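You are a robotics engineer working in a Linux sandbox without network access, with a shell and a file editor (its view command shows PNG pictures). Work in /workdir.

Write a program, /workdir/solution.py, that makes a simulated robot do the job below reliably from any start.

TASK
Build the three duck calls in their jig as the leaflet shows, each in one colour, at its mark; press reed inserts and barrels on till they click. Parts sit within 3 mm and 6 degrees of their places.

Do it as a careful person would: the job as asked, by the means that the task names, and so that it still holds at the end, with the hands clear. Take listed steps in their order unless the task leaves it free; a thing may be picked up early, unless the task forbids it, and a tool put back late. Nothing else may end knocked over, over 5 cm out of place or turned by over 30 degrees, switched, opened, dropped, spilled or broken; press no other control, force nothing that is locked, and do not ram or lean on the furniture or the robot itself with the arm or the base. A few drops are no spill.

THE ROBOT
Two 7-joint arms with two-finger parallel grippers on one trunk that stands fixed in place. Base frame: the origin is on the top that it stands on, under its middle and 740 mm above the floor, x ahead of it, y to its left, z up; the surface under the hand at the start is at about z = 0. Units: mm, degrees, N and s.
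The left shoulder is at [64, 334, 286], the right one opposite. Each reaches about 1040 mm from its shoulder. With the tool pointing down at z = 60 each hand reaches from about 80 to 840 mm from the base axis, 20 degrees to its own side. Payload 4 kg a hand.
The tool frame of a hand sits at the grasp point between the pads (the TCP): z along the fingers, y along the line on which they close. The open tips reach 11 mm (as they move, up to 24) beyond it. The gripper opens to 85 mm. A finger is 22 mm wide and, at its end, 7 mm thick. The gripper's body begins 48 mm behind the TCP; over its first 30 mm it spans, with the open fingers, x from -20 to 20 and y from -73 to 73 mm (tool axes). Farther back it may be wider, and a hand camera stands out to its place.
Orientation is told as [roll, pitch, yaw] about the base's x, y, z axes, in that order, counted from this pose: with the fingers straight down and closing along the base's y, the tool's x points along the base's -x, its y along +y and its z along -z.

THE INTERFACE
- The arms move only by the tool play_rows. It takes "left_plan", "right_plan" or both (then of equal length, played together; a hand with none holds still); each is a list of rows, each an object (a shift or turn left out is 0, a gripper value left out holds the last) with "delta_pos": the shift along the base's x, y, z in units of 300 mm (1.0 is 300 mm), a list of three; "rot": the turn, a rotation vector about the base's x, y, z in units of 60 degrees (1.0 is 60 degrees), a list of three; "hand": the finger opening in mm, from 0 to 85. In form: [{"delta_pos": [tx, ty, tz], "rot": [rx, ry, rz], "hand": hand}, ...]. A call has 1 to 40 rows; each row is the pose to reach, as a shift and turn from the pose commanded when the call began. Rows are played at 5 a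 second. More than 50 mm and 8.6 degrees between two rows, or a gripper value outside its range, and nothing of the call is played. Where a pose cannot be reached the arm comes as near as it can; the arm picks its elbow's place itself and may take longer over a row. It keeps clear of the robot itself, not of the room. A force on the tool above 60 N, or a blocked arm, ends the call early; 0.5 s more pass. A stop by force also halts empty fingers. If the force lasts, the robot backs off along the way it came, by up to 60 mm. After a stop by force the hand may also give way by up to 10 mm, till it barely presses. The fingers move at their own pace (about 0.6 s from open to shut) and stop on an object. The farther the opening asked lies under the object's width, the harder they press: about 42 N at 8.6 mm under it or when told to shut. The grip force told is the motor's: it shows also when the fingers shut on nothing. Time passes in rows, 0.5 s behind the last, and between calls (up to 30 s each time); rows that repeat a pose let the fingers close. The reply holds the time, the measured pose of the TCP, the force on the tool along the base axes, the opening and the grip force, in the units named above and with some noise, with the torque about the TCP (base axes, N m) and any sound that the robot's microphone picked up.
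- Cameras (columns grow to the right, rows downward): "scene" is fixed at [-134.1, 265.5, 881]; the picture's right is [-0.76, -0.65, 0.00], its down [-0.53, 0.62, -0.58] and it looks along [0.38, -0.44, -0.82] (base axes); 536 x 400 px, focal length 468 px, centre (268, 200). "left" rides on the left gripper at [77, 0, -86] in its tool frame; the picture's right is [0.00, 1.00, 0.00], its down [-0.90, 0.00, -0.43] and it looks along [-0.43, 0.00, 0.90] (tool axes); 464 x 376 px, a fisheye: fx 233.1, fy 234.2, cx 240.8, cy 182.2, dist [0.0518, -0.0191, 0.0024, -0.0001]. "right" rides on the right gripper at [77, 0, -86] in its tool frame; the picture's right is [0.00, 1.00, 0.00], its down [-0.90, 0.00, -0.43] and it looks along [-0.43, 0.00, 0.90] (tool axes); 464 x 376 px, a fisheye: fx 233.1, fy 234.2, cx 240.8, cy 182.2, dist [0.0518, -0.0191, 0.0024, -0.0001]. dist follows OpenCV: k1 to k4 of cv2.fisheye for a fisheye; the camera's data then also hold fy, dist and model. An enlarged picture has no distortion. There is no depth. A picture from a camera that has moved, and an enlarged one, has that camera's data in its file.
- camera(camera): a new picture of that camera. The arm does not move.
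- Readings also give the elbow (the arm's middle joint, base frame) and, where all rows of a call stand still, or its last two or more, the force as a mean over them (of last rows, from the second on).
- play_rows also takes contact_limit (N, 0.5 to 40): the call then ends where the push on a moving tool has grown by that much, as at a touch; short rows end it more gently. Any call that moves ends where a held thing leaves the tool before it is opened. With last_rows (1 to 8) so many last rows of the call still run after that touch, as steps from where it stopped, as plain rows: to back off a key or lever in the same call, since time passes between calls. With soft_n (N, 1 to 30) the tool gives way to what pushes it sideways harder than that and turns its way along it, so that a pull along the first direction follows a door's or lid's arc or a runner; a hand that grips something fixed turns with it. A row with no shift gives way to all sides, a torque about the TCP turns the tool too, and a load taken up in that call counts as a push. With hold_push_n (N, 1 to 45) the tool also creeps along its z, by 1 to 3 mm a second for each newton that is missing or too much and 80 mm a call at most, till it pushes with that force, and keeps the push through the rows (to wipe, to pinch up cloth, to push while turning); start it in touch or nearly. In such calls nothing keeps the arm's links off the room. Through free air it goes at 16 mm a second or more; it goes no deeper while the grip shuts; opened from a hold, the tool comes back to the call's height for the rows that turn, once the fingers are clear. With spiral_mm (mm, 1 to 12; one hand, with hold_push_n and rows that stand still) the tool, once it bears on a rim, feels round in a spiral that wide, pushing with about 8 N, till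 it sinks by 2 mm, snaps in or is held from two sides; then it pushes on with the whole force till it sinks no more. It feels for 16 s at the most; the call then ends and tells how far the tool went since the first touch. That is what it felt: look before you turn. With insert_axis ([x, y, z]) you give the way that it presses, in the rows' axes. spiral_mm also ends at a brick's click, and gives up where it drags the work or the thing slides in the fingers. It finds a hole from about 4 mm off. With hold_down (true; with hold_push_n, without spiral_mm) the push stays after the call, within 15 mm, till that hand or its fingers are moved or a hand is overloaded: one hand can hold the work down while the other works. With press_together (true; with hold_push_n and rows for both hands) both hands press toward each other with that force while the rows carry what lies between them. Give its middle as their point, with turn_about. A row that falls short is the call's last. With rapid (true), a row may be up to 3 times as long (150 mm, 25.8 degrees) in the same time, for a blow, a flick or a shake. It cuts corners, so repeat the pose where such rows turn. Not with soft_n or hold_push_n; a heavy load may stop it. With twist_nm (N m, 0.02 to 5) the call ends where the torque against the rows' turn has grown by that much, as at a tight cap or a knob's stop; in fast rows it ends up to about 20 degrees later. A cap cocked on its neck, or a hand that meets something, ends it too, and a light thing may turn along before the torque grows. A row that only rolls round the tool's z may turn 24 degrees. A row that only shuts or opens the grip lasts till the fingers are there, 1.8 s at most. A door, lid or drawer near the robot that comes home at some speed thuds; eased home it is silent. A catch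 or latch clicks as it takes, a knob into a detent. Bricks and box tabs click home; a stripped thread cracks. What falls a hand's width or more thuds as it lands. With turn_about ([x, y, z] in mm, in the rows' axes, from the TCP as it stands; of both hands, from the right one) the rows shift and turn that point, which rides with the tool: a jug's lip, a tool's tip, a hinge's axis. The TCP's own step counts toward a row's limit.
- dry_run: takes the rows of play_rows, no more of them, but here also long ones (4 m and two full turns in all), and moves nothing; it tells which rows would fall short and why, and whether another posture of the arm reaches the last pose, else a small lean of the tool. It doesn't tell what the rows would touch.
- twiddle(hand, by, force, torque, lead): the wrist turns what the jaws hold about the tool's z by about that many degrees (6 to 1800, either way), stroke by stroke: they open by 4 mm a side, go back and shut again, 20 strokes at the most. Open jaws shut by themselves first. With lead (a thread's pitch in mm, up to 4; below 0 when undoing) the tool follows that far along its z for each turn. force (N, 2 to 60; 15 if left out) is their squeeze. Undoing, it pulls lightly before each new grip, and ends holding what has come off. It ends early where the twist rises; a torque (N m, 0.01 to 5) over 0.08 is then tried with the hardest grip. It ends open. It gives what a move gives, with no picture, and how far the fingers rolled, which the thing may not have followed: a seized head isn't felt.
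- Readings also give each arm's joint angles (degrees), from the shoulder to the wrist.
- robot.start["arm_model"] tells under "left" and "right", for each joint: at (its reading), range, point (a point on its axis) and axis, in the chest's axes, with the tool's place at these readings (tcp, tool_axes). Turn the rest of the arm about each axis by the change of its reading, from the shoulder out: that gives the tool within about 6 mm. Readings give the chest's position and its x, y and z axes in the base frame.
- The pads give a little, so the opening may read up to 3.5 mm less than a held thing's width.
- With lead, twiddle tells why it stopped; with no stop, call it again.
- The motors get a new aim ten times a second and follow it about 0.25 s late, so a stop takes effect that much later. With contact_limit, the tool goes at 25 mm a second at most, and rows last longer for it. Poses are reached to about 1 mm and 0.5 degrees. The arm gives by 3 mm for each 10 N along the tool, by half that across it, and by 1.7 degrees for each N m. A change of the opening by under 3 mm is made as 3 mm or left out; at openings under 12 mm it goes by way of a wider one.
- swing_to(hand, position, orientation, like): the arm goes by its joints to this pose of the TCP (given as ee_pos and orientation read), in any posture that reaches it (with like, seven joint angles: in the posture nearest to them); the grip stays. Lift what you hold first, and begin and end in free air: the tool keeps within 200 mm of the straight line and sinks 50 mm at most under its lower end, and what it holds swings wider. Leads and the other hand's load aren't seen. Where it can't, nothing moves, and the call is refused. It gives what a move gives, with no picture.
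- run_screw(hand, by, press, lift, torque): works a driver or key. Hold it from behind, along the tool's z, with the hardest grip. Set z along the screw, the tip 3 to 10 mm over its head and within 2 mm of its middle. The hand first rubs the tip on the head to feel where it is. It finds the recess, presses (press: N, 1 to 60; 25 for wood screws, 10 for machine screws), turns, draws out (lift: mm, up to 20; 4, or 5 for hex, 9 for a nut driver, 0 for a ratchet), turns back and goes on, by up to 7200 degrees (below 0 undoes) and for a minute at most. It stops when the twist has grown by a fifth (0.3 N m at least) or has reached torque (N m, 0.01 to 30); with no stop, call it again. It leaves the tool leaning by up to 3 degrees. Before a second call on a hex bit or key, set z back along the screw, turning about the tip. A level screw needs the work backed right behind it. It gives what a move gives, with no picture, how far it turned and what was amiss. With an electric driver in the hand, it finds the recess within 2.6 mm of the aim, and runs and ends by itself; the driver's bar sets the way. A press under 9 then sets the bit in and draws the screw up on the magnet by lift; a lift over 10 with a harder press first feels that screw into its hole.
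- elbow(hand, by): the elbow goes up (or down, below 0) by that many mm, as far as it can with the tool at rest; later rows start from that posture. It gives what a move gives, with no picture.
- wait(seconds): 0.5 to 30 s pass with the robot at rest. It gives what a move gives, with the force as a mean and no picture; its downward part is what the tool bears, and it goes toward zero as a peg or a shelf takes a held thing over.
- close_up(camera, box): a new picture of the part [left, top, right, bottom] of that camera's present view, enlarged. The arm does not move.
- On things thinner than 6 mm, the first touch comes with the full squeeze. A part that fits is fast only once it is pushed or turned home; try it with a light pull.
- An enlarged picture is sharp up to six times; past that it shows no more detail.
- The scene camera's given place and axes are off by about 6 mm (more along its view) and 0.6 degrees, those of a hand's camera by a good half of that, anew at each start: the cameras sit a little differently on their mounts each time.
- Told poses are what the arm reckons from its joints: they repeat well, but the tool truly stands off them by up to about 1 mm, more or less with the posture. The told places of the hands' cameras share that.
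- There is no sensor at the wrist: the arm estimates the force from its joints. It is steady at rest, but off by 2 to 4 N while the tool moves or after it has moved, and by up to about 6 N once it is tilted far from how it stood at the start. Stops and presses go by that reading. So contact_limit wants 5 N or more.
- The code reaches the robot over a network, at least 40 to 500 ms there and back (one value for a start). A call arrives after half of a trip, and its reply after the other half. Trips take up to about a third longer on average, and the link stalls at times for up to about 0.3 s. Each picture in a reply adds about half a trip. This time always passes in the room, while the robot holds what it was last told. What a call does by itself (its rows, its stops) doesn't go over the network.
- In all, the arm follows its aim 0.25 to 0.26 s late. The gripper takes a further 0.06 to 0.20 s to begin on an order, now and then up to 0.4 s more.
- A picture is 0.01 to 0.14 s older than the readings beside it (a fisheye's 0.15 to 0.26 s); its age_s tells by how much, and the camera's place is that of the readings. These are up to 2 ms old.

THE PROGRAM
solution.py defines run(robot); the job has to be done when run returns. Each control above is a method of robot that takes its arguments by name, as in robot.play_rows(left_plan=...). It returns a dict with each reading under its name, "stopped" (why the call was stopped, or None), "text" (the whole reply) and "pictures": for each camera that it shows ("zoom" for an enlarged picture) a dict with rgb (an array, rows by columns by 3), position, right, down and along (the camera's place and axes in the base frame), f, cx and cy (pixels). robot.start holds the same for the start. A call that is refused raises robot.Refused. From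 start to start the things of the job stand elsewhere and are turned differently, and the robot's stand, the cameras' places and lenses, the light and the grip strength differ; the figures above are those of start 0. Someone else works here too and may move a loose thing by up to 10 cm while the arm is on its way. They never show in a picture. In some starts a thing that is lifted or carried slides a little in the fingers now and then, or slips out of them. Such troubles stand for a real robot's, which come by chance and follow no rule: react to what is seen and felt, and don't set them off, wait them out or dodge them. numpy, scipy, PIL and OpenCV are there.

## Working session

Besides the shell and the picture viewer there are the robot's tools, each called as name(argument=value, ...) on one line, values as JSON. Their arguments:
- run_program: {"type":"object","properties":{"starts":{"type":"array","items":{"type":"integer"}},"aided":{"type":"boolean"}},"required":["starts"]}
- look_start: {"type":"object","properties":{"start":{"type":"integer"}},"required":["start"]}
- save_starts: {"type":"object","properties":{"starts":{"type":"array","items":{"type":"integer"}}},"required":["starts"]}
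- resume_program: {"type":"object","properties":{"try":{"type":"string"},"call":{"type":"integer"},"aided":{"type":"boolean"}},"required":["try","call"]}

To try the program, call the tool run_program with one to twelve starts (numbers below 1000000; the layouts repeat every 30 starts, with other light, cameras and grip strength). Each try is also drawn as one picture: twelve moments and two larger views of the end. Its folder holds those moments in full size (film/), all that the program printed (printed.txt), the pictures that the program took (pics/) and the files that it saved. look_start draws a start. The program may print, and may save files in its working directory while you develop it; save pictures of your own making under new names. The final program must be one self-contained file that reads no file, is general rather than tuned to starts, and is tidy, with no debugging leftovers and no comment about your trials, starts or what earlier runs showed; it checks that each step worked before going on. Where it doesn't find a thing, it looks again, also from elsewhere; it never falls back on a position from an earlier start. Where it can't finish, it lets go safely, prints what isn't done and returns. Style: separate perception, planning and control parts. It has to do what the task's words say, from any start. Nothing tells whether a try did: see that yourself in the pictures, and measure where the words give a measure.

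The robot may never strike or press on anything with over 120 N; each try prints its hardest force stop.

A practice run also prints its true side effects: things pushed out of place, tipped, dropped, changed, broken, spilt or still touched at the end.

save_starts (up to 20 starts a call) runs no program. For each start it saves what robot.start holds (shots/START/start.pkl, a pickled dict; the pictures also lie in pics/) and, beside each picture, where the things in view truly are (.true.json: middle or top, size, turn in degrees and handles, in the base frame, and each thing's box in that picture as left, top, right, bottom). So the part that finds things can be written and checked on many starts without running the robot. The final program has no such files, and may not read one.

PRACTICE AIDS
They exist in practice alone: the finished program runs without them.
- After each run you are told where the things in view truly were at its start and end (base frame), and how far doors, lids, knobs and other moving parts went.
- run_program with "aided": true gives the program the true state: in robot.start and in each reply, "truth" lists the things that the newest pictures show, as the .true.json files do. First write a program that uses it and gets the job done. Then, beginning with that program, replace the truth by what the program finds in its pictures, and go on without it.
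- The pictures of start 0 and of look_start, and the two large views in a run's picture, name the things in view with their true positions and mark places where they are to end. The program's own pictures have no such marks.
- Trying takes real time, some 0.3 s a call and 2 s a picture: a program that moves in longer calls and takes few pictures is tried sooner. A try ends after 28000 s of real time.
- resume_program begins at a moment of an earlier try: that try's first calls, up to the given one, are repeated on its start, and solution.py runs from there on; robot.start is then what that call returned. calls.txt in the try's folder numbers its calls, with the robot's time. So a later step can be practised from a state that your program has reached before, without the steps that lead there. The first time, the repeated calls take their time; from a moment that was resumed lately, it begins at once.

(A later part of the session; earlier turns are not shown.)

run_program(starts=[9,10,11,12,13,14,15,16], aided=true)

```text
start 9: the program ran to its end; ended at 653 s after 422 calls; force stops 0; side effects: none; picture: runs/023_start9/film.png
truly, at the start (base frame, mm): orange call bell middle [464.0, 316.0, 37.0], turned -172.0 degrees; brass band middle [292.0, -400.0, 7.0], turned -24.0 degrees; green call bell middle [190.0, 87.0, 37.0], turned 151.0 degrees; brass band middle [163.0, -358.0, 7.0], turned 46.0 degrees; white call bell middle [241.0, 400.0, 37.0], turned 29.0 degrees; brass band middle [417.0, -386.0, 7.0], turned -115.0 degrees; orange reed insert middle [346.0, 212.0, 39.0], turned -81.0 degrees; orange call barrel middle [543.0, -186.0, 16.0], turned 132.0 degrees; green reed insert middle [338.0, 259.0, 39.0], turned -81.0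 degrees; green call barrel middle [289.0, -248.0, 16.0], turned 104.0 degrees; white reed insert middle [331.0, 307.0, 39.0], turned -81.0 degrees; white call barrel middle [554.0, -366.0, 16.0], turned 13.0 degrees; duck call set leaflet middle [629.0, 100.0, 133.0], turned -98.0 degrees; reed block middle [338.0, 259.0, 10.0], turned -81.0 degrees
truly, at the end (base frame, mm): orange call bell middle [474.0, 232.0, 16.0], turned 34.0 degrees; brass band middle [292.0, -400.0, 7.0], turned -24.0 degrees; green call bell middle [190.0, 87.0, 37.0], turned 151.0 degrees; brass band middle [163.0, -358.0, 7.0], turned 46.0 degrees; white call bell middle [241.0, 400.0, 37.0], turned 29.0 degrees; brass band middle [417.0, -386.0, 7.0], turned -115.0 degrees; orange reed insert middle [346.0, 212.0, 39.0], turned -81.0 degrees; orange call barrel middle [543.0, -186.0, 16.0], turned 132.0 degrees; green reed insert middle [338.0, 259.0, 39.0], turned -81.0 degrees; green call barrel middle [289.0, -248.0, 16.0], turned 104.0 degrees; white reed insert middle [331.0, 307.0, 39.0], turned -81.0 degrees; white call barrel middle [554.0, -366.0, 16.0], turned 13.0 degrees; duck call set leaflet middle [629.0, 99.0, 133.0], turned -98.0 degrees
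253.2 the left hand ended 246 mm short: stopped in row 4 (left hand): the held thing left the tool; the commanded pose is now the measured one
444.5 no bell was found for the orange call

start 10: the program ran to its end; ended at 614 s after 329 calls; force stops 0; side effects: none; picture: runs/023_start10/film.png
truly, at the start (base frame, mm): orange call bell middle [103.0, 209.0, 37.0], turned -26.0 degrees; brass band middle [226.0, -75.0, 7.0], turned 124.0 degrees; green call bell middle [450.0, 299.0, 37.0], turned 38.0 degrees; brass band middle [309.0, -72.0, 7.0], turned 17.0 degrees; white call bell middle [75.0, 423.0, 37.0], turned -32.0 degrees; brass band middle [302.0, -165.0, 7.0], turned 124.0 degrees; orange reed insert middle [333.0, 322.0, 39.0], turned -115.0 degrees; orange call barrel middle [390.0, -280.0, 16.0], turned 135.0 degrees; green reed insert middle [353.0, 365.0, 39.0], turned -115.0 degrees; green call barrel middle [95.0, -218.0, 16.0], turned -30.0 degrees; white reed insert middle [374.0, 409.0, 39.0], turned -115.0 degrees; white call barrel middle [418.0, 47.0, 16.0], turned 32.0 degrees; duck call set leaflet middle [607.0, 144.0, 133.0], turned -92.0 degrees; reed block middle [353.0, 365.0, 10.0], turned -115.0 degrees
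truly, at the end (base frame, mm): orange call bell middle [308.0, 220.0, 45.0], turned -25.0 degrees; brass band middle [226.0, -75.0, 7.0], turned 124.0 degrees; green call bell middle [309.0, 135.0, 45.0], turned 38.0 degrees; brass band middle [309.0, -72.0, 7.0], turned 17.0 degrees; white call bell middle [75.0, 423.0, 37.0], turned -32.0 degrees; brass band middle [302.0, -165.0, 7.0], turned 124.0 degrees; orange reed insert middle [333.0, 322.0, 39.0], turned -115.0 degrees; orange call barrel middle [390.0, -280.0, 16.0], turned 135.0 degrees; green reed insert middle [353.0, 365.0, 39.0], turned -115.0 degrees; green call barrel middle [95.0, -218.0, 16.0], turned -30.0 degrees; white reed insert middle [374.0, 409.0, 39.0], turned -115.0 degrees; white call barrel middle [418.0, 47.0, 16.0], turned 32.0 degrees
369.9 no way was found to bring the white bell to the jig
479.8 no way was found to bring the white bell to the jig

start 11: the program ran to its end; ended at 1131 s after 809 calls; force stops 0; side effects: none; picture: runs/023_start11/film.png
truly, at the start (base frame, mm): orange call bell middle [533.0, 186.0, 37.0], turned -139.0 degrees; brass band middle [436.0, -166.0, 7.0], turned 101.0 degrees; green call bell middle [159.0, -25.0, 37.0], turned 167.0 degrees; brass band middle [361.0, -373.0, 7.0], turned -140.0 degrees; white call bell middle [298.0, 318.0, 37.0], turned -110.0 degrees; brass band middle [456.0, -316.0, 7.0], turned -121.0 degrees; orange reed insert middle [443.0, 131.0, 39.0], turned -60.0 degrees; orange call barrel middle [504.0, -190.0, 16.0], turned 45.0 degrees; green reed insert middle [420.0, 173.0, 39.0], turned -60.0 degrees; green call barrel middle [266.0, -120.0, 16.0], turned 122.0 degrees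; white reed insert middle [396.0, 215.0, 39.0], turned -60.0 degrees; white call barrel middle [521.0, -88.0, 16.0], turned -169.0 degrees; duck call set leaflet middle [666.0, -76.0, 133.0], turned -90.0 degrees; reed block middle [420.0, 173.0, 10.0], turned -60.0 degrees
truly, at the end (base frame, mm): orange call bell middle [357.0, 20.0, 45.0], turned -141.0 degrees; brass band middle [357.0, 21.0, 63.0], turned 98.0 degrees; green call bell middle [359.0, -65.0, 45.0], turned 167.0 degrees; brass band middle [357.0, -149.0, 63.0], turned -142.0 degrees; white call bell middle [357.0, -149.0, 45.0], turned -78.0 degrees; brass band middle [359.0, -65.0, 63.0], turned -120.0 degrees; orange reed insert middle [357.0, 20.0, 95.0], turned -92.0 degrees; orange call barrel middle [358.0, 20.0, 105.0], turned -150.0 degrees; green reed insert middle [359.0, -65.0, 95.0], turned -89.0 degrees; green call barrel middle [359.0, -65.0, 105.0], turned -61.0 degrees; white reed insert middle [357.0, -149.0, 95.0], turned -90.0 degrees; white call barrel middle [521.0, -88.0, 16.0], turned -169.0 degrees; duck call set leaflet middle [666.0, -76.0, 133.0], turned -90.0 degrees; reed block middle [420.0, 172.0, 10.0], turned -60.0 degrees
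823.1 no barrel was found for the white call
971.3 no barrel was found for the white call

start 12: the program ran to its end; ended at 110 s after 84 calls; force stops 0; side effects: none; picture: runs/023_start12/film.png
truly, at the start (base frame, mm): orange call bell middle [343.0, 185.0, 37.0], turned -23.0 degrees; brass band middle [263.0, -298.0, 7.0], turned -159.0 degrees; green call bell middle [217.0, 179.0, 37.0], turned 26.0 degrees; brass band middle [183.0, -204.0, 7.0], turned 52.0 degrees; white call bell middle [293.0, 63.0, 37.0], turned -48.0 degrees; brass band middle [346.0, -443.0, 7.0], turned -52.0 degrees; orange reed insert middle [484.0, 15.0, 39.0], turned -85.0 degrees; orange call barrel middle [435.0, -151.0, 16.0], turned 109.0 degrees; green reed insert middle [480.0, 63.0, 39.0], turned -85.0 degrees; green call barrel middle [230.0, -440.0, 16.0], turned -62.0 degrees; white reed insert middle [476.0, 111.0, 39.0], turned -85.0 degrees; white call barrel middle [243.0, -95.0, 16.0], turned -118.0 degrees; reed block middle [480.0, 63.0, 10.0], turned -85.0 degrees; duck call set leaflet middle [603.0, -249.0, 133.0], turned -87.0 degrees
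truly, at the end (base frame, mm): orange call bell middle [343.0, 185.0, 37.0], turned -23.0 degrees; brass band middle [263.0, -298.0, 7.0], turned -159.0 degrees; green call bell middle [217.0, 179.0, 37.0], turned 26.0 degrees; brass band middle [183.0, -204.0, 7.0], turned 52.0 degrees; white call bell middle [293.0, 63.0, 37.0], turned -48.0 degrees; brass band middle [346.0, -443.0, 7.0], turned -52.0 degrees; orange reed insert middle [484.0, 15.0, 39.0], turned -85.0 degrees; orange call barrel middle [435.0, -151.0, 16.0], turned 109.0 degrees; green reed insert middle [480.0, 63.0, 39.0], turned -85.0 degrees; green call barrel middle [230.0, -440.0, 16.0], turned -62.0 degrees; white reed insert middle [476.0, 111.0, 39.0], turned -85.0 degrees; white call barrel middle [243.0, -95.0, 16.0], turned -118.0 degrees; duck call set leaflet middle [603.0, -249.0, 133.0], turned -87.0 degrees; reed block middle [480.0, 63.0, 10.0], turned -85.0 degrees
~~~~~^^
  File "solution.py", line 1445, in calibrate_cameras
    raise Trouble(f"the {side} camera's views of the jig don't agree")
<run_path>.Trouble: the left camera's views of the jig don't agree

start 13: the program ran to its end; ended at 955 s after 568 calls; force stops 0; side effects: none; picture: runs/023_start13/film.png
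truly, at the start (base frame, mm): orange call bell middle [230.0, 135.0, 37.0], turned -142.0 degrees; brass band middle [442.0, -213.0, 7.0], turned 163.0 degrees; green call bell middle [101.0, 109.0, 37.0], turned 50.0 degrees; brass band middle [60.0, -223.0, 7.0], turned -176.0 degrees; white call bell middle [393.0, 40.0, 37.0], turned -124.0 degrees; brass band middle [70.0, -442.0, 7.0], turned -114.0 degrees; orange reed insert middle [385.0, 113.0, 39.0], turned -61.0 degrees; orange call barrel middle [225.0, -341.0, 16.0], turned 13.0 degrees; green reed insert middle [362.0, 155.0, 39.0], turned -61.0 degrees; green call barrel middle [391.0, -356.0, 16.0], turned 153.0 degrees; white reed insert middle [339.0, 197.0, 39.0], turned -61.0 degrees; white call barrel middle [208.0, -78.0, 16.0], turned 123.0 degrees; reed block middle [362.0, 155.0, 10.0], turned -61.0 degrees; duck call set leaflet middle [596.0, -121.0, 133.0], turned -87.0 degrees
truly, at the end (base frame, mm): orange call bell middle [308.0, 20.0, 45.0], turned -140.0 degrees; brass band middle [307.0, 20.0, 63.0], turned 164.0 degrees; green call bell middle [308.0, -65.0, 45.0], turned 51.0 degrees; brass band middle [308.0, -65.0, 63.0], turned -175.0 degrees; white call bell middle [308.0, -150.0, 45.0], turned -123.0 degrees; brass band middle [308.0, -150.0, 63.0], turned -84.0 degrees; orange reed insert middle [308.0, 20.0, 95.0], turned -91.0 degrees; orange call barrel middle [307.0, 20.0, 105.0], turned 150.0 degrees; green reed insert middle [308.0, -65.0, 95.0], turned -89.0 degrees; green call barrel middle [391.0, -356.0, 16.0], turned 153.0 degrees; white reed insert middle [308.0, -150.0, 95.0], turned -90.0 degrees; white call barrel middle [208.0, -78.0, 16.0], turned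 123.0 degrees; duck call set leaflet middle [596.0, -121.0, 133.0], turned -87.0 degrees
755.2 no way was found to bring the green barrel to the jig
851.7 no way was found to bring the green barrel to the jig

start 14: the program ran to its end; ended at 564 s after 446 calls; force stops 0; side effects: none; picture: runs/023_start14/film.png
truly, at the start (base frame, mm): orange call bell middle [175.0, 24.0, 37.0], turned 147.0 degrees; brass band middle [431.0, -172.0, 7.0], turned -43.0 degrees; green call bell middle [293.0, 163.0, 37.0], turned 77.0 degrees; brass band middle [448.0, -78.0, 7.0], turned -15.0 degrees; white call bell middle [278.0, 235.0, 37.0], turned 70.0 degrees; brass band middle [218.0, -163.0, 7.0], turned 120.0 degrees; orange reed insert middle [481.0, 55.0, 39.0], turned -78.0 degrees; orange call barrel middle [359.0, -239.0, 16.0], turned 100.0 degrees; green reed insert middle [471.0, 102.0, 39.0], turned -78.0 degrees; green call barrel middle [243.0, -56.0, 16.0], turned -105.0 degrees; white reed insert middle [461.0, 149.0, 39.0], turned -78.0 degrees; white call barrel middle [237.0, -260.0, 16.0], turned -66.0 degrees; reed block middle [471.0, 102.0, 10.0], turned -78.0 degrees; duck call set leaflet middle [648.0, -19.0, 133.0], turned -89.0 degrees
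truly, at the end (base frame, mm): orange call bell middle [359.0, 71.0, 45.0], turned 148.0 degrees; brass band middle [431.0, -172.0, 7.0], turned -43.0 degrees; green call bell middle [358.0, -15.0, 45.0], turned 76.0 degrees; brass band middle [448.0, -78.0, 7.0], turned -15.0 degrees; white call bell middle [278.0, 235.0, 37.0], turned 70.0 degrees; brass band middle [218.0, -163.0, 7.0], turned 120.0 degrees; orange reed insert middle [481.0, 55.0, 39.0], turned -78.0 degrees; orange call barrel middle [359.0, -239.0, 16.0], turned 100.0 degrees; green reed insert middle [471.0, 102.0, 39.0], turned -78.0 degrees; green call barrel middle [243.0, -56.0, 16.0], turned -105.0 degrees; white reed insert middle [461.0, 149.0, 39.0], turned -78.0 degrees; white call barrel middle [237.0, -260.0, 16.0], turned -66.0 degrees; duck call set leaflet middle [648.0, -19.0, 133.0], turned -89.0 degrees; reed block middle [471.0, 102.0, 10.0], turned -78.0 degrees
245.1 the right hand ended 1 mm short: stopped in row 4 (right hand): the held thing left the tool; the commanded pose is now the measured one
395.0 no bell was found for the green call

start 15: the program ran to its end; ended at 854 s after 472 calls; force stops 0; side effects: none; picture: runs/023_start15/film.png
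truly, at the start (base frame, mm): orange call bell middle [236.0, -30.0, 37.0], turned 58.0 degrees; brass band middle [266.0, 103.0, 7.0], turned 180.0 degrees; green call bell middle [484.0, -92.0, 37.0], turned -36.0 degrees; brass band middle [387.0, -270.0, 7.0], turned 65.0 degrees; white call bell middle [93.0, 236.0, 37.0], turned -130.0 degrees; brass band middle [250.0, -147.0, 7.0], turned -104.0 degrees; orange reed insert middle [441.0, 173.0, 39.0], turned -96.0 degrees; orange call barrel middle [488.0, -203.0, 16.0], turned -104.0 degrees; green reed insert middle [446.0, 220.0, 39.0], turned -96.0 degrees; green call barrel middle [163.0, -71.0, 16.0], turned 74.0 degrees; white reed insert middle [451.0, 268.0, 39.0], turned -96.0 degrees; white call barrel middle [433.0, -437.0, 16.0], turned 123.0 degrees; reed block middle [446.0, 220.0, 10.0], turned -96.0 degrees; duck call set leaflet middle [634.0, -14.0, 133.0], turned -89.0 degrees
truly, at the end (base frame, mm): orange call bell middle [358.0, 71.0, 45.0], turned 57.0 degrees; brass band middle [358.0, 71.0, 63.0], turned 176.0 degrees; green call bell middle [359.0, -15.0, 45.0], turned -37.0 degrees; brass band middle [387.0, -270.0, 7.0], turned 65.0 degrees; white call bell middle [359.0, -100.0, 45.0], turned -131.0 degrees; brass band middle [250.0, -147.0, 7.0], turned -104.0 degrees; orange reed insert middle [441.0, 173.0, 39.0], turned -96.0 degrees; orange call barrel middle [488.0, -203.0, 16.0], turned -104.0 degrees; green reed insert middle [446.0, 220.0, 39.0], turned -96.0 degrees; green call barrel middle [163.0, -71.0, 16.0], turned 74.0 degrees; white reed insert middle [451.0, 268.0, 39.0], turned -96.0 degrees; white call barrel middle [433.0, -437.0, 16.0], turned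 123.0 degrees; duck call set leaflet middle [634.0, -14.0, 133.0], turned -89.0 degrees
406.6 the brass band isn't where it was
597.0 the brass band isn't where it was
735.3 the brass band isn't where it was

start 16: the program ran to its end; ended at 705 s after 454 calls; force stops 0; side effects: calls reed1 is still touched; picture: runs/023_start16/film.png
truly, at the start (base frame, mm): orange call bell middle [458.0, 413.0, 37.0], turned -172.0 degrees; brass band middle [264.0, -222.0, 7.0], turned 36.0 degrees; green call bell middle [415.0, 60.0, 37.0], turned 73.0 degrees; brass band middle [321.0, -120.0, 7.0], turned -113.0 degrees; white call bell middle [241.0, 307.0, 37.0], turned 78.0 degrees; brass band middle [326.0, -257.0, 7.0], turned -42.0 degrees; orange reed insert middle [324.0, 335.0, 39.0], turned -108.0 degrees; orange call barrel middle [205.0, -137.0, 16.0], turned 138.0 degrees; green reed insert middle [338.0, 380.0, 39.0], turned -108.0 degrees; green call barrel middle [178.0, 95.0, 16.0], turned -71.0 degrees; white reed insert middle [353.0, 426.0, 39.0], turned -108.0 degrees; white call barrel middle [472.0, -158.0, 16.0], turned 117.0 degrees; duck call set leaflet middle [571.0, 130.0, 133.0], turned -89.0 degrees; reed block middle [338.0, 380.0, 10.0], turned -108.0 degrees
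truly, at the end (base frame, mm): orange call bell middle [307.0, 171.0, 45.0], turned -170.0 degrees; brass band middle [308.0, 84.0, 63.0], turned 37.0 degrees; green call bell middle [308.0, 84.0, 45.0], turned 73.0 degrees; brass band middle [307.0, 170.0, 63.0], turned -142.0 degrees; white call bell middle [309.0, -1.0, 45.0], turned 77.0 degrees; brass band middle [309.0, -1.0, 63.0], turned -42.0 degrees; orange reed insert middle [307.0, 171.0, 95.0], turned 90.0 degrees; orange call barrel middle [205.0, -137.0, 16.0], turned 138.0 degrees; green reed insert middle [313.0, 80.0, 117.0], turned 89.0 degrees; green call barrel middle [178.0, 95.0, 16.0], turned -71.0 degrees; white reed insert middle [353.0, 426.0, 39.0], turned -108.0 degrees; white call barrel middle [472.0, -158.0, 16.0], turned 117.0 degrees; duck call set leaflet middle [571.0, 130.0, 133.0], turned -89.0 degrees; reed block middle [338.0, 380.0, 10.0], turned -108.0 degrees
705.0 the green insert doesn't go on

    ~~~~~~~~~~~~~~~^^
  File "solution.py", line 1613, in work
    self.recover()
    ~~~~~~~~~~~~^^
  File "solution.py", line 1596, in recover
    raise SystemError("holding")
SystemError: holding
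```

```bash
cd /workdir; wc -l src/*.py dev/*.py; cat src/a_geometry.py src/b_robot.py
```

```text
   122 src/a_geometry.py
   141 src/b_robot.py
   232 src/c_things.py
   529 src/d_perception.py
   189 src/e_planning.py
   117 src/f_hand.py
   290 src/g_job.py
    87 dev/base.py
    24 dev/collect.py
    29 dev/cover.py
    23 dev/ctl.py
     9 dev/ed.py
    25 dev/feat.py
    49 dev/fit0.py
    19 dev/footer.py
    20 dev/held.py
     5 dev/jig0.py
    27 dev/jigfit.py
    21 dev/jigfit2.py
    30 dev/kin0.py
    43 dev/lab.py
    28 dev/maps.py
    13 dev/mont.py
    33 dev/plantest.py
    51 dev/prof.py
    14 dev/sheet.py
     7 dev/summ.py
    17 dev/t1.py
     7 dev/t2.py
     9 dev/t3.py
     7 dev/t4.py
    12 dev/t5.py
    14 dev/t6.py
     5 dev/t7.py
    13 dev/tri.py
     8 dev/truth.py
    27 dev/x1.py
     8 dev/zs.py
  2304 total
"""Build three duck calls in their jig: bells, brass bands, reed inserts, barrels.

Lengths are in mm, angles in degrees and forces in N. A pose is a 4 x 4 matrix in the base frame;
most helpers also take stacks of them.
"""
import copy
import itertools
from dataclasses import dataclass

import cv2
import numpy as np
from scipy.optimize import least_squares
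from scipy.spatial.transform import Rotation

# ======================================================================================
# Geometry
# ======================================================================================

X, Y, Z = np.eye(3)
DOWN = np.diag([-1.0, 1.0, -1.0, 1.0])


def unit(v):
    return v / (np.linalg.norm(v, axis=-1, keepdims=True) + 1e-12)


def wrap(degrees):
    return (np.asarray(degrees) + 180.0) % 360.0 - 180.0


def heading(v):
    return np.degrees(np.arctan2(v[..., 1], v[..., 0]))


def angle_between(a, b):
    return np.degrees(np.arccos(np.clip((unit(a) * unit(b)).sum(-1), -1, 1)))


def shift(v):
    v = np.asarray(v, float)
    pose = np.tile(np.eye(4), v.shape[:-1] + (1, 1))
    pose[..., :3, 3] = v
    return pose


def turn(axis, degrees):
    a = np.radians(np.asarray(degrees, float))[..., None, None]
    k = np.zeros((4, 4))
    k[:3, :3] = np.cross(np.eye(3), axis)
    return np.eye(4) + np.sin(a) * k + (1 - np.cos(a)) * (k @ k)


def twist(rotvec):
    rotvec = np.asarray(rotvec, float)
    pose = shift(np.zeros_like(rotvec))
    pose[..., :3, :3] = Rotation.from_rotvec(rotvec.reshape(-1, 3), degrees=True).as_matrix().reshape(rotvec.shape + (3,))
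    return pose


def rotvec_between(a, b):
    """The turn about the base's axes that takes the axes of pose a to those of pose b."""
    delta = b[..., :3, :3] @ np.swapaxes(a[..., :3, :3], -1, -2)
    return Rotation.from_matrix(delta.reshape(-1, 3, 3)).as_rotvec(degrees=True).reshape(delta.shape[:-1])


def inverse(pose):
    return np.linalg.inv(pose)


def origin(pose):
    return pose[..., :3, 3]


def axis_of(pose):
    return pose[..., :3, 2]


def placed(pose, points):
    return points @ np.swapaxes(pose[..., :3, :3], -1, -2) + pose[..., None, :3, 3]


def local(pose, points):
    return (points - origin(pose)) @ pose[:3, :3]


def moved_to(pose, position):
    pose = pose.copy()
    pose[..., :3, 3] = position
    return pose


def at_height(pose, z):
    return shift((z - origin(pose)[..., 2])[..., None] * Z) @ pose


def blend(a, b, t):
    return moved_to(twist(t * rotvec_between(a, b)) @ a, (1 - t) * origin(a) + t * origin(b))


def tool_pose(position, roll=0.0, pitch=0.0, yaw=0.0):
    return shift(position) @ turn(Z, yaw) @ turn(Y, pitch) @ turn(X, roll) @ DOWN


def tool_angles(pose):
    return Rotation.from_matrix((pose @ DOWN)[:3, :3]).as_euler("xyz", degrees=True)


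def box_distance(points, low, high):
    gap = np.maximum(np.asarray(low) - points, points - np.asarray(high))
    return np.linalg.norm(np.maximum(gap, 0), axis=-1) + np.minimum(gap.max(-1), 0)


def cylinder_distance(points, radius, length):
    across = np.hypot(points[..., 0], points[..., 1]) - radius
    along = np.maximum(-points[..., 2], points[..., 2] - length)
    return np.hypot(np.maximum(across, 0), np.maximum(along, 0)) + np.minimum(np.maximum(across, along), 0)


def rod_distance(points, start, end, radius):
    start, span = np.asarray(start, float), np.subtract(end, start)
    t = np.clip((points - start) @ span / (span @ span), 0, 1)
    return np.linalg.norm(points - start - t[..., None] * span, axis=-1) - radius


# ======================================================================================
# Models: the robot
# ======================================================================================

SIDES = ("left", "right")
PAD_HALF_WIDTH = 11.0
MAST = (((0, 0, -50), (0, 0, 10), 50), ((0, 0, 0), (0, 0, 110), 32), ((-100, 0, 108), (50, 0, 108), 38),
        ((0, 0, 120), (-160, 0, 720), 22), ((-160, 0, 720), (-110, 0, 840), 70))
BEHIND_FINGERS = np.array([
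    (0, -16, -70, 23), (0, 16, -70, 23), (0, 0, -110, 42), (0, 0, -150, 42), (0, 0, -190, 42),
    (0, 0, -230, 44), (0, 0, -270, 50), (77, 0, -103, 22), (52, 0, -118, 12), (-42, 0, -107, 24),
    (56, -30, -156, 23), (56, 0, -156, 23), (56, 30, -156, 23)], float)


def fingertip(opening):
    """How far beyond the TCP the fingers end."""
    swing = np.arcsin((opening / 2 - 4.8) / 57.1)
    return 23.7 - 52.3 * (1 - np.cos(swing))


def hand_spheres(opening):
    """The hand as spheres (x, y, z, radius) in the tool frame."""
    tip, half = fingertip(opening), opening / 2
    finger = [(x, half + 3.5, tip - back, 4) for x in (-7, 0, 7) for back in (4, 13, 22, 31)]
    finger += [(0, half + 7, tip - back, 6.5) for back in (17, 28)]
    knuckle = np.array([0, half + 11, tip - 48, 14])
    crank = np.array([0, 47 + 0.07 * opening, -58 - 0.26 * opening, 15])
    finger = np.vstack([finger, knuckle, (knuckle + crank) / 2, crank, (0, half / 2 + 10, -52, 19)])
    return np.vstack([finger, finger * (1, -1, 1, 1), BEHIND_FINGERS])


def rod_spheres(rods):
    """Centres and radii of spheres along rods (start, end, radius)."""
    rows = [(*np.add(start, t * np.subtract(end, start)), radius) for start, end, radius in rods
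            for t in np.linspace(0, 1, int(1.5 * np.linalg.norm(np.subtract(end, start)) / radius) + 2)]
    return np.array(rows)[:, :3], np.array(rows)[:, 3]


class ArmModel:
    """Kinematics of one arm, for stacks of postures."""

    def __init__(self, side, start):
        told = start["arm_model"][side]
        self.side = side
        self.outward = 1.0 if side == "left" else -1.0
        self.limits = np.array(told["range"], float)
        self.points = np.array(told["point"], float) + start["chest position"]
        self.axes = unit(np.array(told["axis"], float))
        self.tool = shift(np.add(told["tcp"], start["chest position"]))
        self.tool[:3, :3] = Rotation.from_matrix(np.transpose(told["tool_axes"])).as_matrix()
        self.points, self.axes, self.tool = self.chain(-np.array(told["at"], float))
        self.shoulder = self.points[1]
        self.upper, self.fore, self.hand = np.diff([*self.points[[1, 3, 5], 2], self.tool[2, 3]])

    def chain(self, q):
        """The joints' points and axes, and the tool's pose."""
        pose = np.tile(np.eye(4), q.shape[:-1] + (1, 1))
        points, axes = [], []
        for i, (point, axis) in enumerate(zip(self.points, self.axes)):
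            points.append(pose[..., :3, :3] @ point + origin(pose))
            axes.append(pose[..., :3, :3] @ axis)
            joint = turn(axis, q[..., i])
            joint[..., :3, 3] = point - joint[..., :3, :3] @ point
            pose = pose @ joint
        return np.stack(points, -2), np.stack(axes, -2), pose @ self.tool

    def pose(self, q):
        return self.chain(q)[2]

    def wrist(self, pose):
        """From the shoulder to the wrist."""
        return origin(pose) - self.hand * axis_of(pose) - self.shoulder

    def raised(self, pose, z):
        """The pose at another height, drawn towards the shoulder where the arm would be nearly stretched."""
        pose = at_height(pose, z)
        out, up = self.wrist(pose) * (1, 1, 0), self.wrist(pose)[..., 2]
        excess = np.linalg.norm(out, axis=-1) - np.sqrt(np.maximum((0.91 * (self.upper + self.fore)) ** 2 - up ** 2, 0))
        return shift(-np.maximum(excess, 0)[..., None] * unit(out)) @ pose

    def follow(self, q, goal, rounds=2):
        """The smallest change of the joints that brings the tool to a nearby goal, as rows do it."""
        for _ in range(rounds):
            points, axes, pose = self.chain(q)
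            columns = np.concatenate([np.cross(axes, origin(pose)[..., None, :] - points) / 1000, axes], -1)
            error = np.concatenate([(origin(goal) - origin(pose)) / 1000, np.radians(rotvec_between(pose, goal))], -1)
            gram = np.swapaxes(columns, -1, -2) @ columns + 1e-4 * np.eye(6)
            q = q + np.degrees(columns @ np.linalg.solve(gram, error[..., None]))[..., 0]
        return q

    def track(self, q, path):
        """The postures along paths (paths, steps, 4, 4) that begin at the postures q."""
        postures = []
        for step in range(path.shape[1]):
            q = self.follow(q, path[:, step])
            postures.append(q)
        return np.stack(postures, 1)

    def solve(self, goal, swivel):
        """The elbow-up posture that reaches each goal with the elbow swung aside by swivel."""
        upper, fore, wrist = self.upper, self.fore, self.wrist(goal)
        reach = np.clip(np.linalg.norm(wrist, axis=-1, keepdims=True), upper - fore + 1, upper + fore - 1)
        ahead = unit(wrist)
        aside = unit(np.cross(Z, ahead))
        along = (upper ** 2 - fore ** 2 + reach ** 2) / (2 * reach)
        angle = np.radians(swivel)[..., None]
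        raised = np.cos(angle) * np.cross(ahead, aside) + np.sin(angle) * aside
        elbow = along * ahead + np.sqrt(upper ** 2 - along ** 2) * raised
        frame, q = np.tile(np.eye(4), goal.shape[:-2] + (1, 1)), []
        for link, near in ((elbow, heading(wrist)), (wrist - elbow, None), (axis_of(goal), None)):
            link = np.einsum("...ji,...j->...i", frame[..., :3, :3], link)
            spin, bend = heading(link), angle_between(link, Z)
            if near is not None:
                back = np.abs(wrap(spin - near)) > 100
                spin, bend = wrap(spin + 180 * back), np.where(back, -bend, bend)
            frame = frame @ turn(Z, spin) @ turn(Y, bend)
            q += [spin, bend]
        q.append(heading((inverse(frame) @ goal @ inverse(self.tool))[..., :3, 0]))
        q = np.stack(q, -1) * np.sign(self.axes.sum(1))
        return wrap(self.follow(q, goal, rounds=3))

    def slack(self, q):
        """Degrees left before the nearest joint limit."""
        return np.minimum(q - self.limits[:, 0], self.limits[:, 1] - q).min(-1)

    def link_spheres(self, q):
        """Centres and radii of spheres that cover the upper arm and the forearm."""
        points = self.chain(q)[0]
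        shoulder, elbow, wrist = (points[..., i, None, :] for i in (1, 3, 5))
        upper = shoulder + np.linspace(0, 1, 8)[:, None] * (elbow - shoulder)
        fore = elbow + np.linspace(0, 1, 7)[1:, None] * (wrist - elbow)
        return np.concatenate([upper, fore], -2), np.array([72, 62, 54, 52, 52, 54, 60, 68, 56, 50, 48, 48, 52, 58.0])

    def rods(self, q):
        """The whole arm as rods (start, end, radius), its fixed foot first."""
        points, _, pose = self.chain(q)
        foot = self.points[0] * (1, 1, 0)
        return [(foot, foot + self.shoulder[2] * Z, 50), (points[1] - 10 * Z, points[1] + 10 * Z, 70),
                (points[1], points[3], 62), (points[3], points[5], 60), (points[5], origin(pose) - 60 * axis_of(pose), 90)]
```

```bash
cd /workdir; cat src/c_things.py
```

```text
# ======================================================================================
# Models: the things of the job
# ======================================================================================

COLOURS = ("orange", "green", "white")


def circle(centre, radius, count=40):
    """Points and tangents of a level circle."""
    a = np.linspace(0, 2 * np.pi, count, endpoint=False)
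    return centre + radius * np.c_[np.cos(a), np.sin(a), 0 * a], np.c_[-np.sin(a), np.cos(a), 0 * a]


def segment(start, end, count):
    """Points and tangents of a straight edge, without its very ends."""
    start, span = np.asarray(start, float), np.subtract(end, start)
    return start + np.linspace(0.08, 0.92, count)[:, None] * span, np.tile(unit(span), (count, 1))


def rectangle(low, high, z, spacing):
    corners = np.array([(low[0], low[1], z), (high[0], low[1], z), (high[0], high[1], z), (low[0], high[1], z)])
    return [segment(a, b, int(np.linalg.norm(b - a) / spacing) + 2) for a, b in zip(corners, np.roll(corners, -1, 0))]


def joined(edges):
    return tuple(np.vstack(part) for part in zip(*edges))


def lattice(xs, ys, zs):
    return np.stack(np.meshgrid(xs, ys, zs, indexing="ij"), -1).reshape(-1, 3).astype(float)


class Lathe:
    """A body that is round about its z axis, from an outline of (radius, z).

    rims are its sharp circles, cores are circles that show its colour from any side, and
    its sides are round up to round_to.
    """

    def __init__(self, outline, rims, cores, round_to=np.inf):
        self.radii, self.heights = np.array(outline, float).T
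        self.radius, self.length = self.radii.max(), self.heights.max()
        self.middle = self.length / 2 * Z
        self.corners = lattice(*[(-self.radius, self.radius)] * 2, (0, self.length))
        self.rims = joined([circle(z * Z, r) for r, z in rims])
        self.core = np.vstack([circle(z * Z, r, 8)[0] for r, z in cores])
        z = np.arange(0.75, min(self.length, round_to), 1.0)
        r, slope = self.radius_at(z), (self.radius_at(z + 0.3) - self.radius_at(z - 0.3)) / 0.6
        self.sides = np.c_[r, z, slope][np.abs(slope) < 0.6].T

    def radius_at(self, z):
        return np.interp(z, self.heights, self.radii)

    def distance(self, points):
        return cylinder_distance(points, self.radius, self.length)

    def depth(self, points):
        """Roughly how far the points lie inside the body."""
        z = points[..., 2]
        return np.minimum(self.radius_at(z) - np.hypot(points[..., 0], points[..., 1]), np.minimum(z, self.length - z))

    def edges(self, eye):
        """Points and tangents of the rims, and of the sides where the eye's rays graze them."""
        r, z, slope = self.sides
        cosine = (r + slope * (eye[2] - z)) / (np.hypot(eye[0], eye[1]) + 1e-6)
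        r, z, slope, cosine = (v[np.abs(cosine) < 0.9] for v in (r, z, slope, cosine))
        edges = [self.rims]
        for sign in (-1, 1):
            a = np.arctan2(eye[1], eye[0]) + sign * np.arccos(cosine)
            radial = np.c_[np.cos(a), np.sin(a), 0 * a]
            edges.append((r[:, None] * radial + z[:, None] * Z, unit(slope[:, None] * radial + Z)))
        return joined(edges)

    def surround(self, poses, eye, margin=3.5):
        """For each pose, four groups of points that are seen just outside the body."""
        axis = axis_of(poses)
        sight = unit(eye - placed(poses, self.middle[None])[:, 0])
        side = unit(np.cross(axis, sight) + 1e-6 * poses[:, :3, 0])
        onward, front = np.cross(sight, side), np.cross(side, axis)
        front = front * np.where((front * onward).sum(-1, keepdims=True) < 0, -1, 1)
        t, a = np.linspace(0, 1, 5)[:, None, None], np.radians(np.linspace(30, 150, 5))[:, None, None]
        groups = [t * self.length * axis + sign * (self.radius + margin) * side for sign in (-1, 1)]
        groups += [z * axis + np.cos(a) * (self.radius + margin) * side + sign * np.sin(a) * (self.radius * front + margin * onward)
                   for z, sign in ((0, -1), (self.length, 1))]
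        return origin(poses)[:, None, None] + np.moveaxis(np.array(groups), 2, 0)


class ReedInsert(Lathe):
    """A round stem and collar under a half-round tone board. The reed and the cork face -x."""
    CORK = ((-5.5, -5, 28), (-1.4, 5, 42))

    def __init__(self):
        super().__init__(outline=[(4.7, 0), (6.2, 2.5), (6.2, 22), (8, 22), (8, 28), (7.4, 28), (7.4, 60), (5, 70)],
                         rims=[(4.7, 0), (8, 22), (8, 28)], cores=[(4, 19), (5.5, 24)], round_to=60)
        arc, tangents = (v[:12] @ turn(Z, 82.5)[:3, :3] * (4.3, 5, 1) for v in circle(0, 1, 24))
        lines = [(arc + (1.6, 0, 70), unit(tangents)), segment((1.6, -5, 70), (1.6, 5, 70), 8), segment((-1, -6, 68), (-1, 6, 68), 8),
                 *rectangle(*self.CORK, 42, 2), segment((-5.5, -5, 28), (-5.5, 5, 28), 8)]
        for side in (-1, 1):
            lines += [segment((0, 7.4 * side, 28), (0, 7.4 * side, 60), 24), segment((0, 7.4 * side, 60), (1.6, 5 * side, 70), 10),
                      segment((-5.5, 5 * side, 28), (-5.5, 5 * side, 42), 10)]
        self.lines = joined(lines)

    def depth(self, points):
        board = np.minimum(super().depth(points), np.maximum(points[..., 0], 28 - points[..., 2]))
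        return np.maximum(board, -box_distance(points, *self.CORK))

    def edges(self, eye):
        points, tangents = super().edges(eye)
        round_side = (points[:, 2] <= 28) | (points[:, 0] > 1)
        return joined([(points[round_side], tangents[round_side]), self.lines])


class Box:
    def __init__(self, low, high):
        self.low, self.high = np.array(low, float), np.array(high, float)
        self.corners = lattice(*zip(low, high))
        self.middle = (self.low + self.high) / 2

    def distance(self, points):
        return box_distance(points, self.low, self.high)

    def depth(self, points):
        return np.minimum(points - self.low, self.high - points).min(-1)


class Slab(Box):
    """A box with points of its colour, groups of points around it, and the lines on its top."""

    def __init__(self, low, high, core, around, lines=()):
        super().__init__(low, high)
        self.core, self.around, self.lines = core, np.array(around, float), list(lines)
        self.middle = core.mean(0)

    def edges(self, eye):
        """The lines on its top, and the top's borders where they stand against the table."""
        borders = [(p, t) for p, t in rectangle(self.low, self.high, self.high[2], 6) if np.cross(t[0], Z) @ (eye - p[0]) < 0]
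        return joined(self.lines + borders)

    def surround(self, poses, _eye):
        return placed(poses, self.around.reshape(-1, 3)).reshape(len(poses), *self.around.shape)


class FingerFaces(Box):
    """The faces of the shut fingers that the hand's camera sees, in the tool frame."""

    def __init__(self):
        super().__init__((10, -6.5, -12.8), (11, 6.5, 21.2))

    def edges(self, _eye):
        return joined([line for side in (-1, 1) for line in (
            segment((11, 6.5 * side, 21), (11, 6.5 * side, 12), 20), segment((11, 6.5 * side, 21.2), (11, 1.5 * side, 21.2), 20),
            segment((11, 6.5 * side, 12), (11, 6.5 * side, -12), 10), segment((11, 6.5 * side, -12.8), (11, 1.5 * side, -12.8), 10))])


def frame_around(low, high, z):
    return [segment(p[0], p[-1], 6)[0] for p, _ in rectangle(low, high, z, 50)]


@dataclass(frozen=True)
class Kind:
    """One sort of part. Heights are those of its foot, the end that points down in the call."""
    name: str
    shape: Lathe
    grip_floor: float    # the pads stay at least this far from its foot
    grip_width: float
    opening: float       # of the fingers on the way to it and away from it
    entry: float         # height at which it first meets the jig or the call
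    home: float          # height at which it ends
    least_score: float   # with which it counts as found
    tight: float = 0.0   # the last stretch of its way, where it has to be pressed
    clicks: bool = False
    keyed: bool = False  # it has to face one way
    lying: tuple = ()    # the height of its middle, and its axis' angle from upright, when it lies on its side


BELL = Kind("bell", Lathe(
    outline=[(15.6, 0), (15.8, 2), (15.8, 16), (13.9, 22), (12.6, 28), (13, 34), (15, 40), (16, 47), (16, 48), (13, 48),
             (13, 55), (9.8, 55), (9.8, 72), (8.7, 74)],
    rims=[(15.6, 0), (16, 48), (13, 55), (8.7, 74), (7, 74)],
    cores=[(12, 5), (9, 18), (9, 32), (12, 44), (6.5, 58), (6, 69)]),
    grip_floor=58.4, grip_width=19.4, opening=44, entry=22, home=8, least_score=0.52)
BAND = Kind("band", Lathe(
    outline=[(15.8, 0), (15.8, 14)], rims=[(15.8, 0), (15.8, 14), (14.2, 14)], cores=[(15, 3), (15, 7), (15, 11)]),
    grip_floor=2.4, grip_width=31.4, opening=54, entry=82, home=56, least_score=0.38)
INSERT = Kind("insert", ReedInsert(), grip_floor=23.5, grip_width=15.5, opening=26, entry=82, home=60, least_score=0.3,
              tight=11, clicks=True, keyed=True)
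BARREL = Kind("barrel", Lathe(
    outline=[(12.7, 0), (13.5, 0.7), (13.4, 7.5), (16, 7.5), (16.5, 14), (16.7, 20), (16.8, 26), (16.7, 32), (16.3, 38),
             (15.9, 44), (15.1, 50), (14.4, 56), (13.8, 62), (13.4, 67), (13.9, 71), (15.4, 75), (15.9, 79), (15.4, 82), (14.3, 85)],
    rims=[(13, 0), (16, 7.5), (14.3, 85)],
    cores=[(10, 4), (13, 14), (13, 28), (12, 44), (10, 62), (12, 80)]),
    grip_floor=17, grip_width=33.3, opening=55, entry=131, home=62.5, least_score=0.55, tight=15, clicks=True, lying=(16.3, 92))
KINDS = (BELL, BAND, INSERT, BARREL)
REED = lattice((0,), (-2.5, 2.5), (32, 40, 48, 56))  # reed and cork face the insert's -x

SOCKETS = (85.0, 0.0, -85.0)
MARKS = [lattice((-40, -32), (y - 12, y, y + 12), (22,)) for y in SOCKETS]
JIG = Slab((-49.6, -134.6, 0), (33.6, 134.6, 22),
           core=lattice((-42, -20, 5, 26), (-127, -55, -30, 30, 55, 127), (22,)), around=frame_around((-66, -150), (50, 150), 11),
           lines=[line for y in SOCKETS for line in (circle((0, y, 22), 16.4, 48), *rectangle((-44, y - 17), (-28, y + 17), 22, 3))])
SLOTS = (-48.0, 0.0, 48.0)
SLOT_FLOOR = 4.0
BLOCK = Slab((-22.5, -75, 0), (22.5, 75, 20),
             core=lattice((-17, 0, 17), (-70, -24, 24, 70), (20,)), around=frame_around((-28, -80), (28, 80), 20))
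FINGER_FACES = FingerFaces()
LEAFLET_STANCE = turn(Y, 27.5)
LEAFLET = Slab((0, -210, 0), (90, 210, 299), core=lattice((0,), (-205, -195, -180, -60, 60, 180, 195, 205), (4, 14, 80, 150, 220, 290)),
               around=[lattice((-3, -12), (-200, -100, 0, 100, 200), (-2,)),
                       *(lattice((0,), (side * 215, side * 235), (0, 30, 60, 90, 120)) for side in (-1, 1))])


@dataclass(eq=False)
class Thing:
    name: str
    shape: object
    pose: np.ndarray
    kind: Kind = None
    colour: str = None
    berth: float = 0.0  # room to keep around it

    @property
    def upright(self):
        return axis_of(self.pose)[2] > 0.7

    @property
    def middle(self):
        return placed(self.pose, self.shape.middle[None])[0]

    def distance(self, points):
        return self.shape.distance(local(self.pose, points)) - self.berth
```

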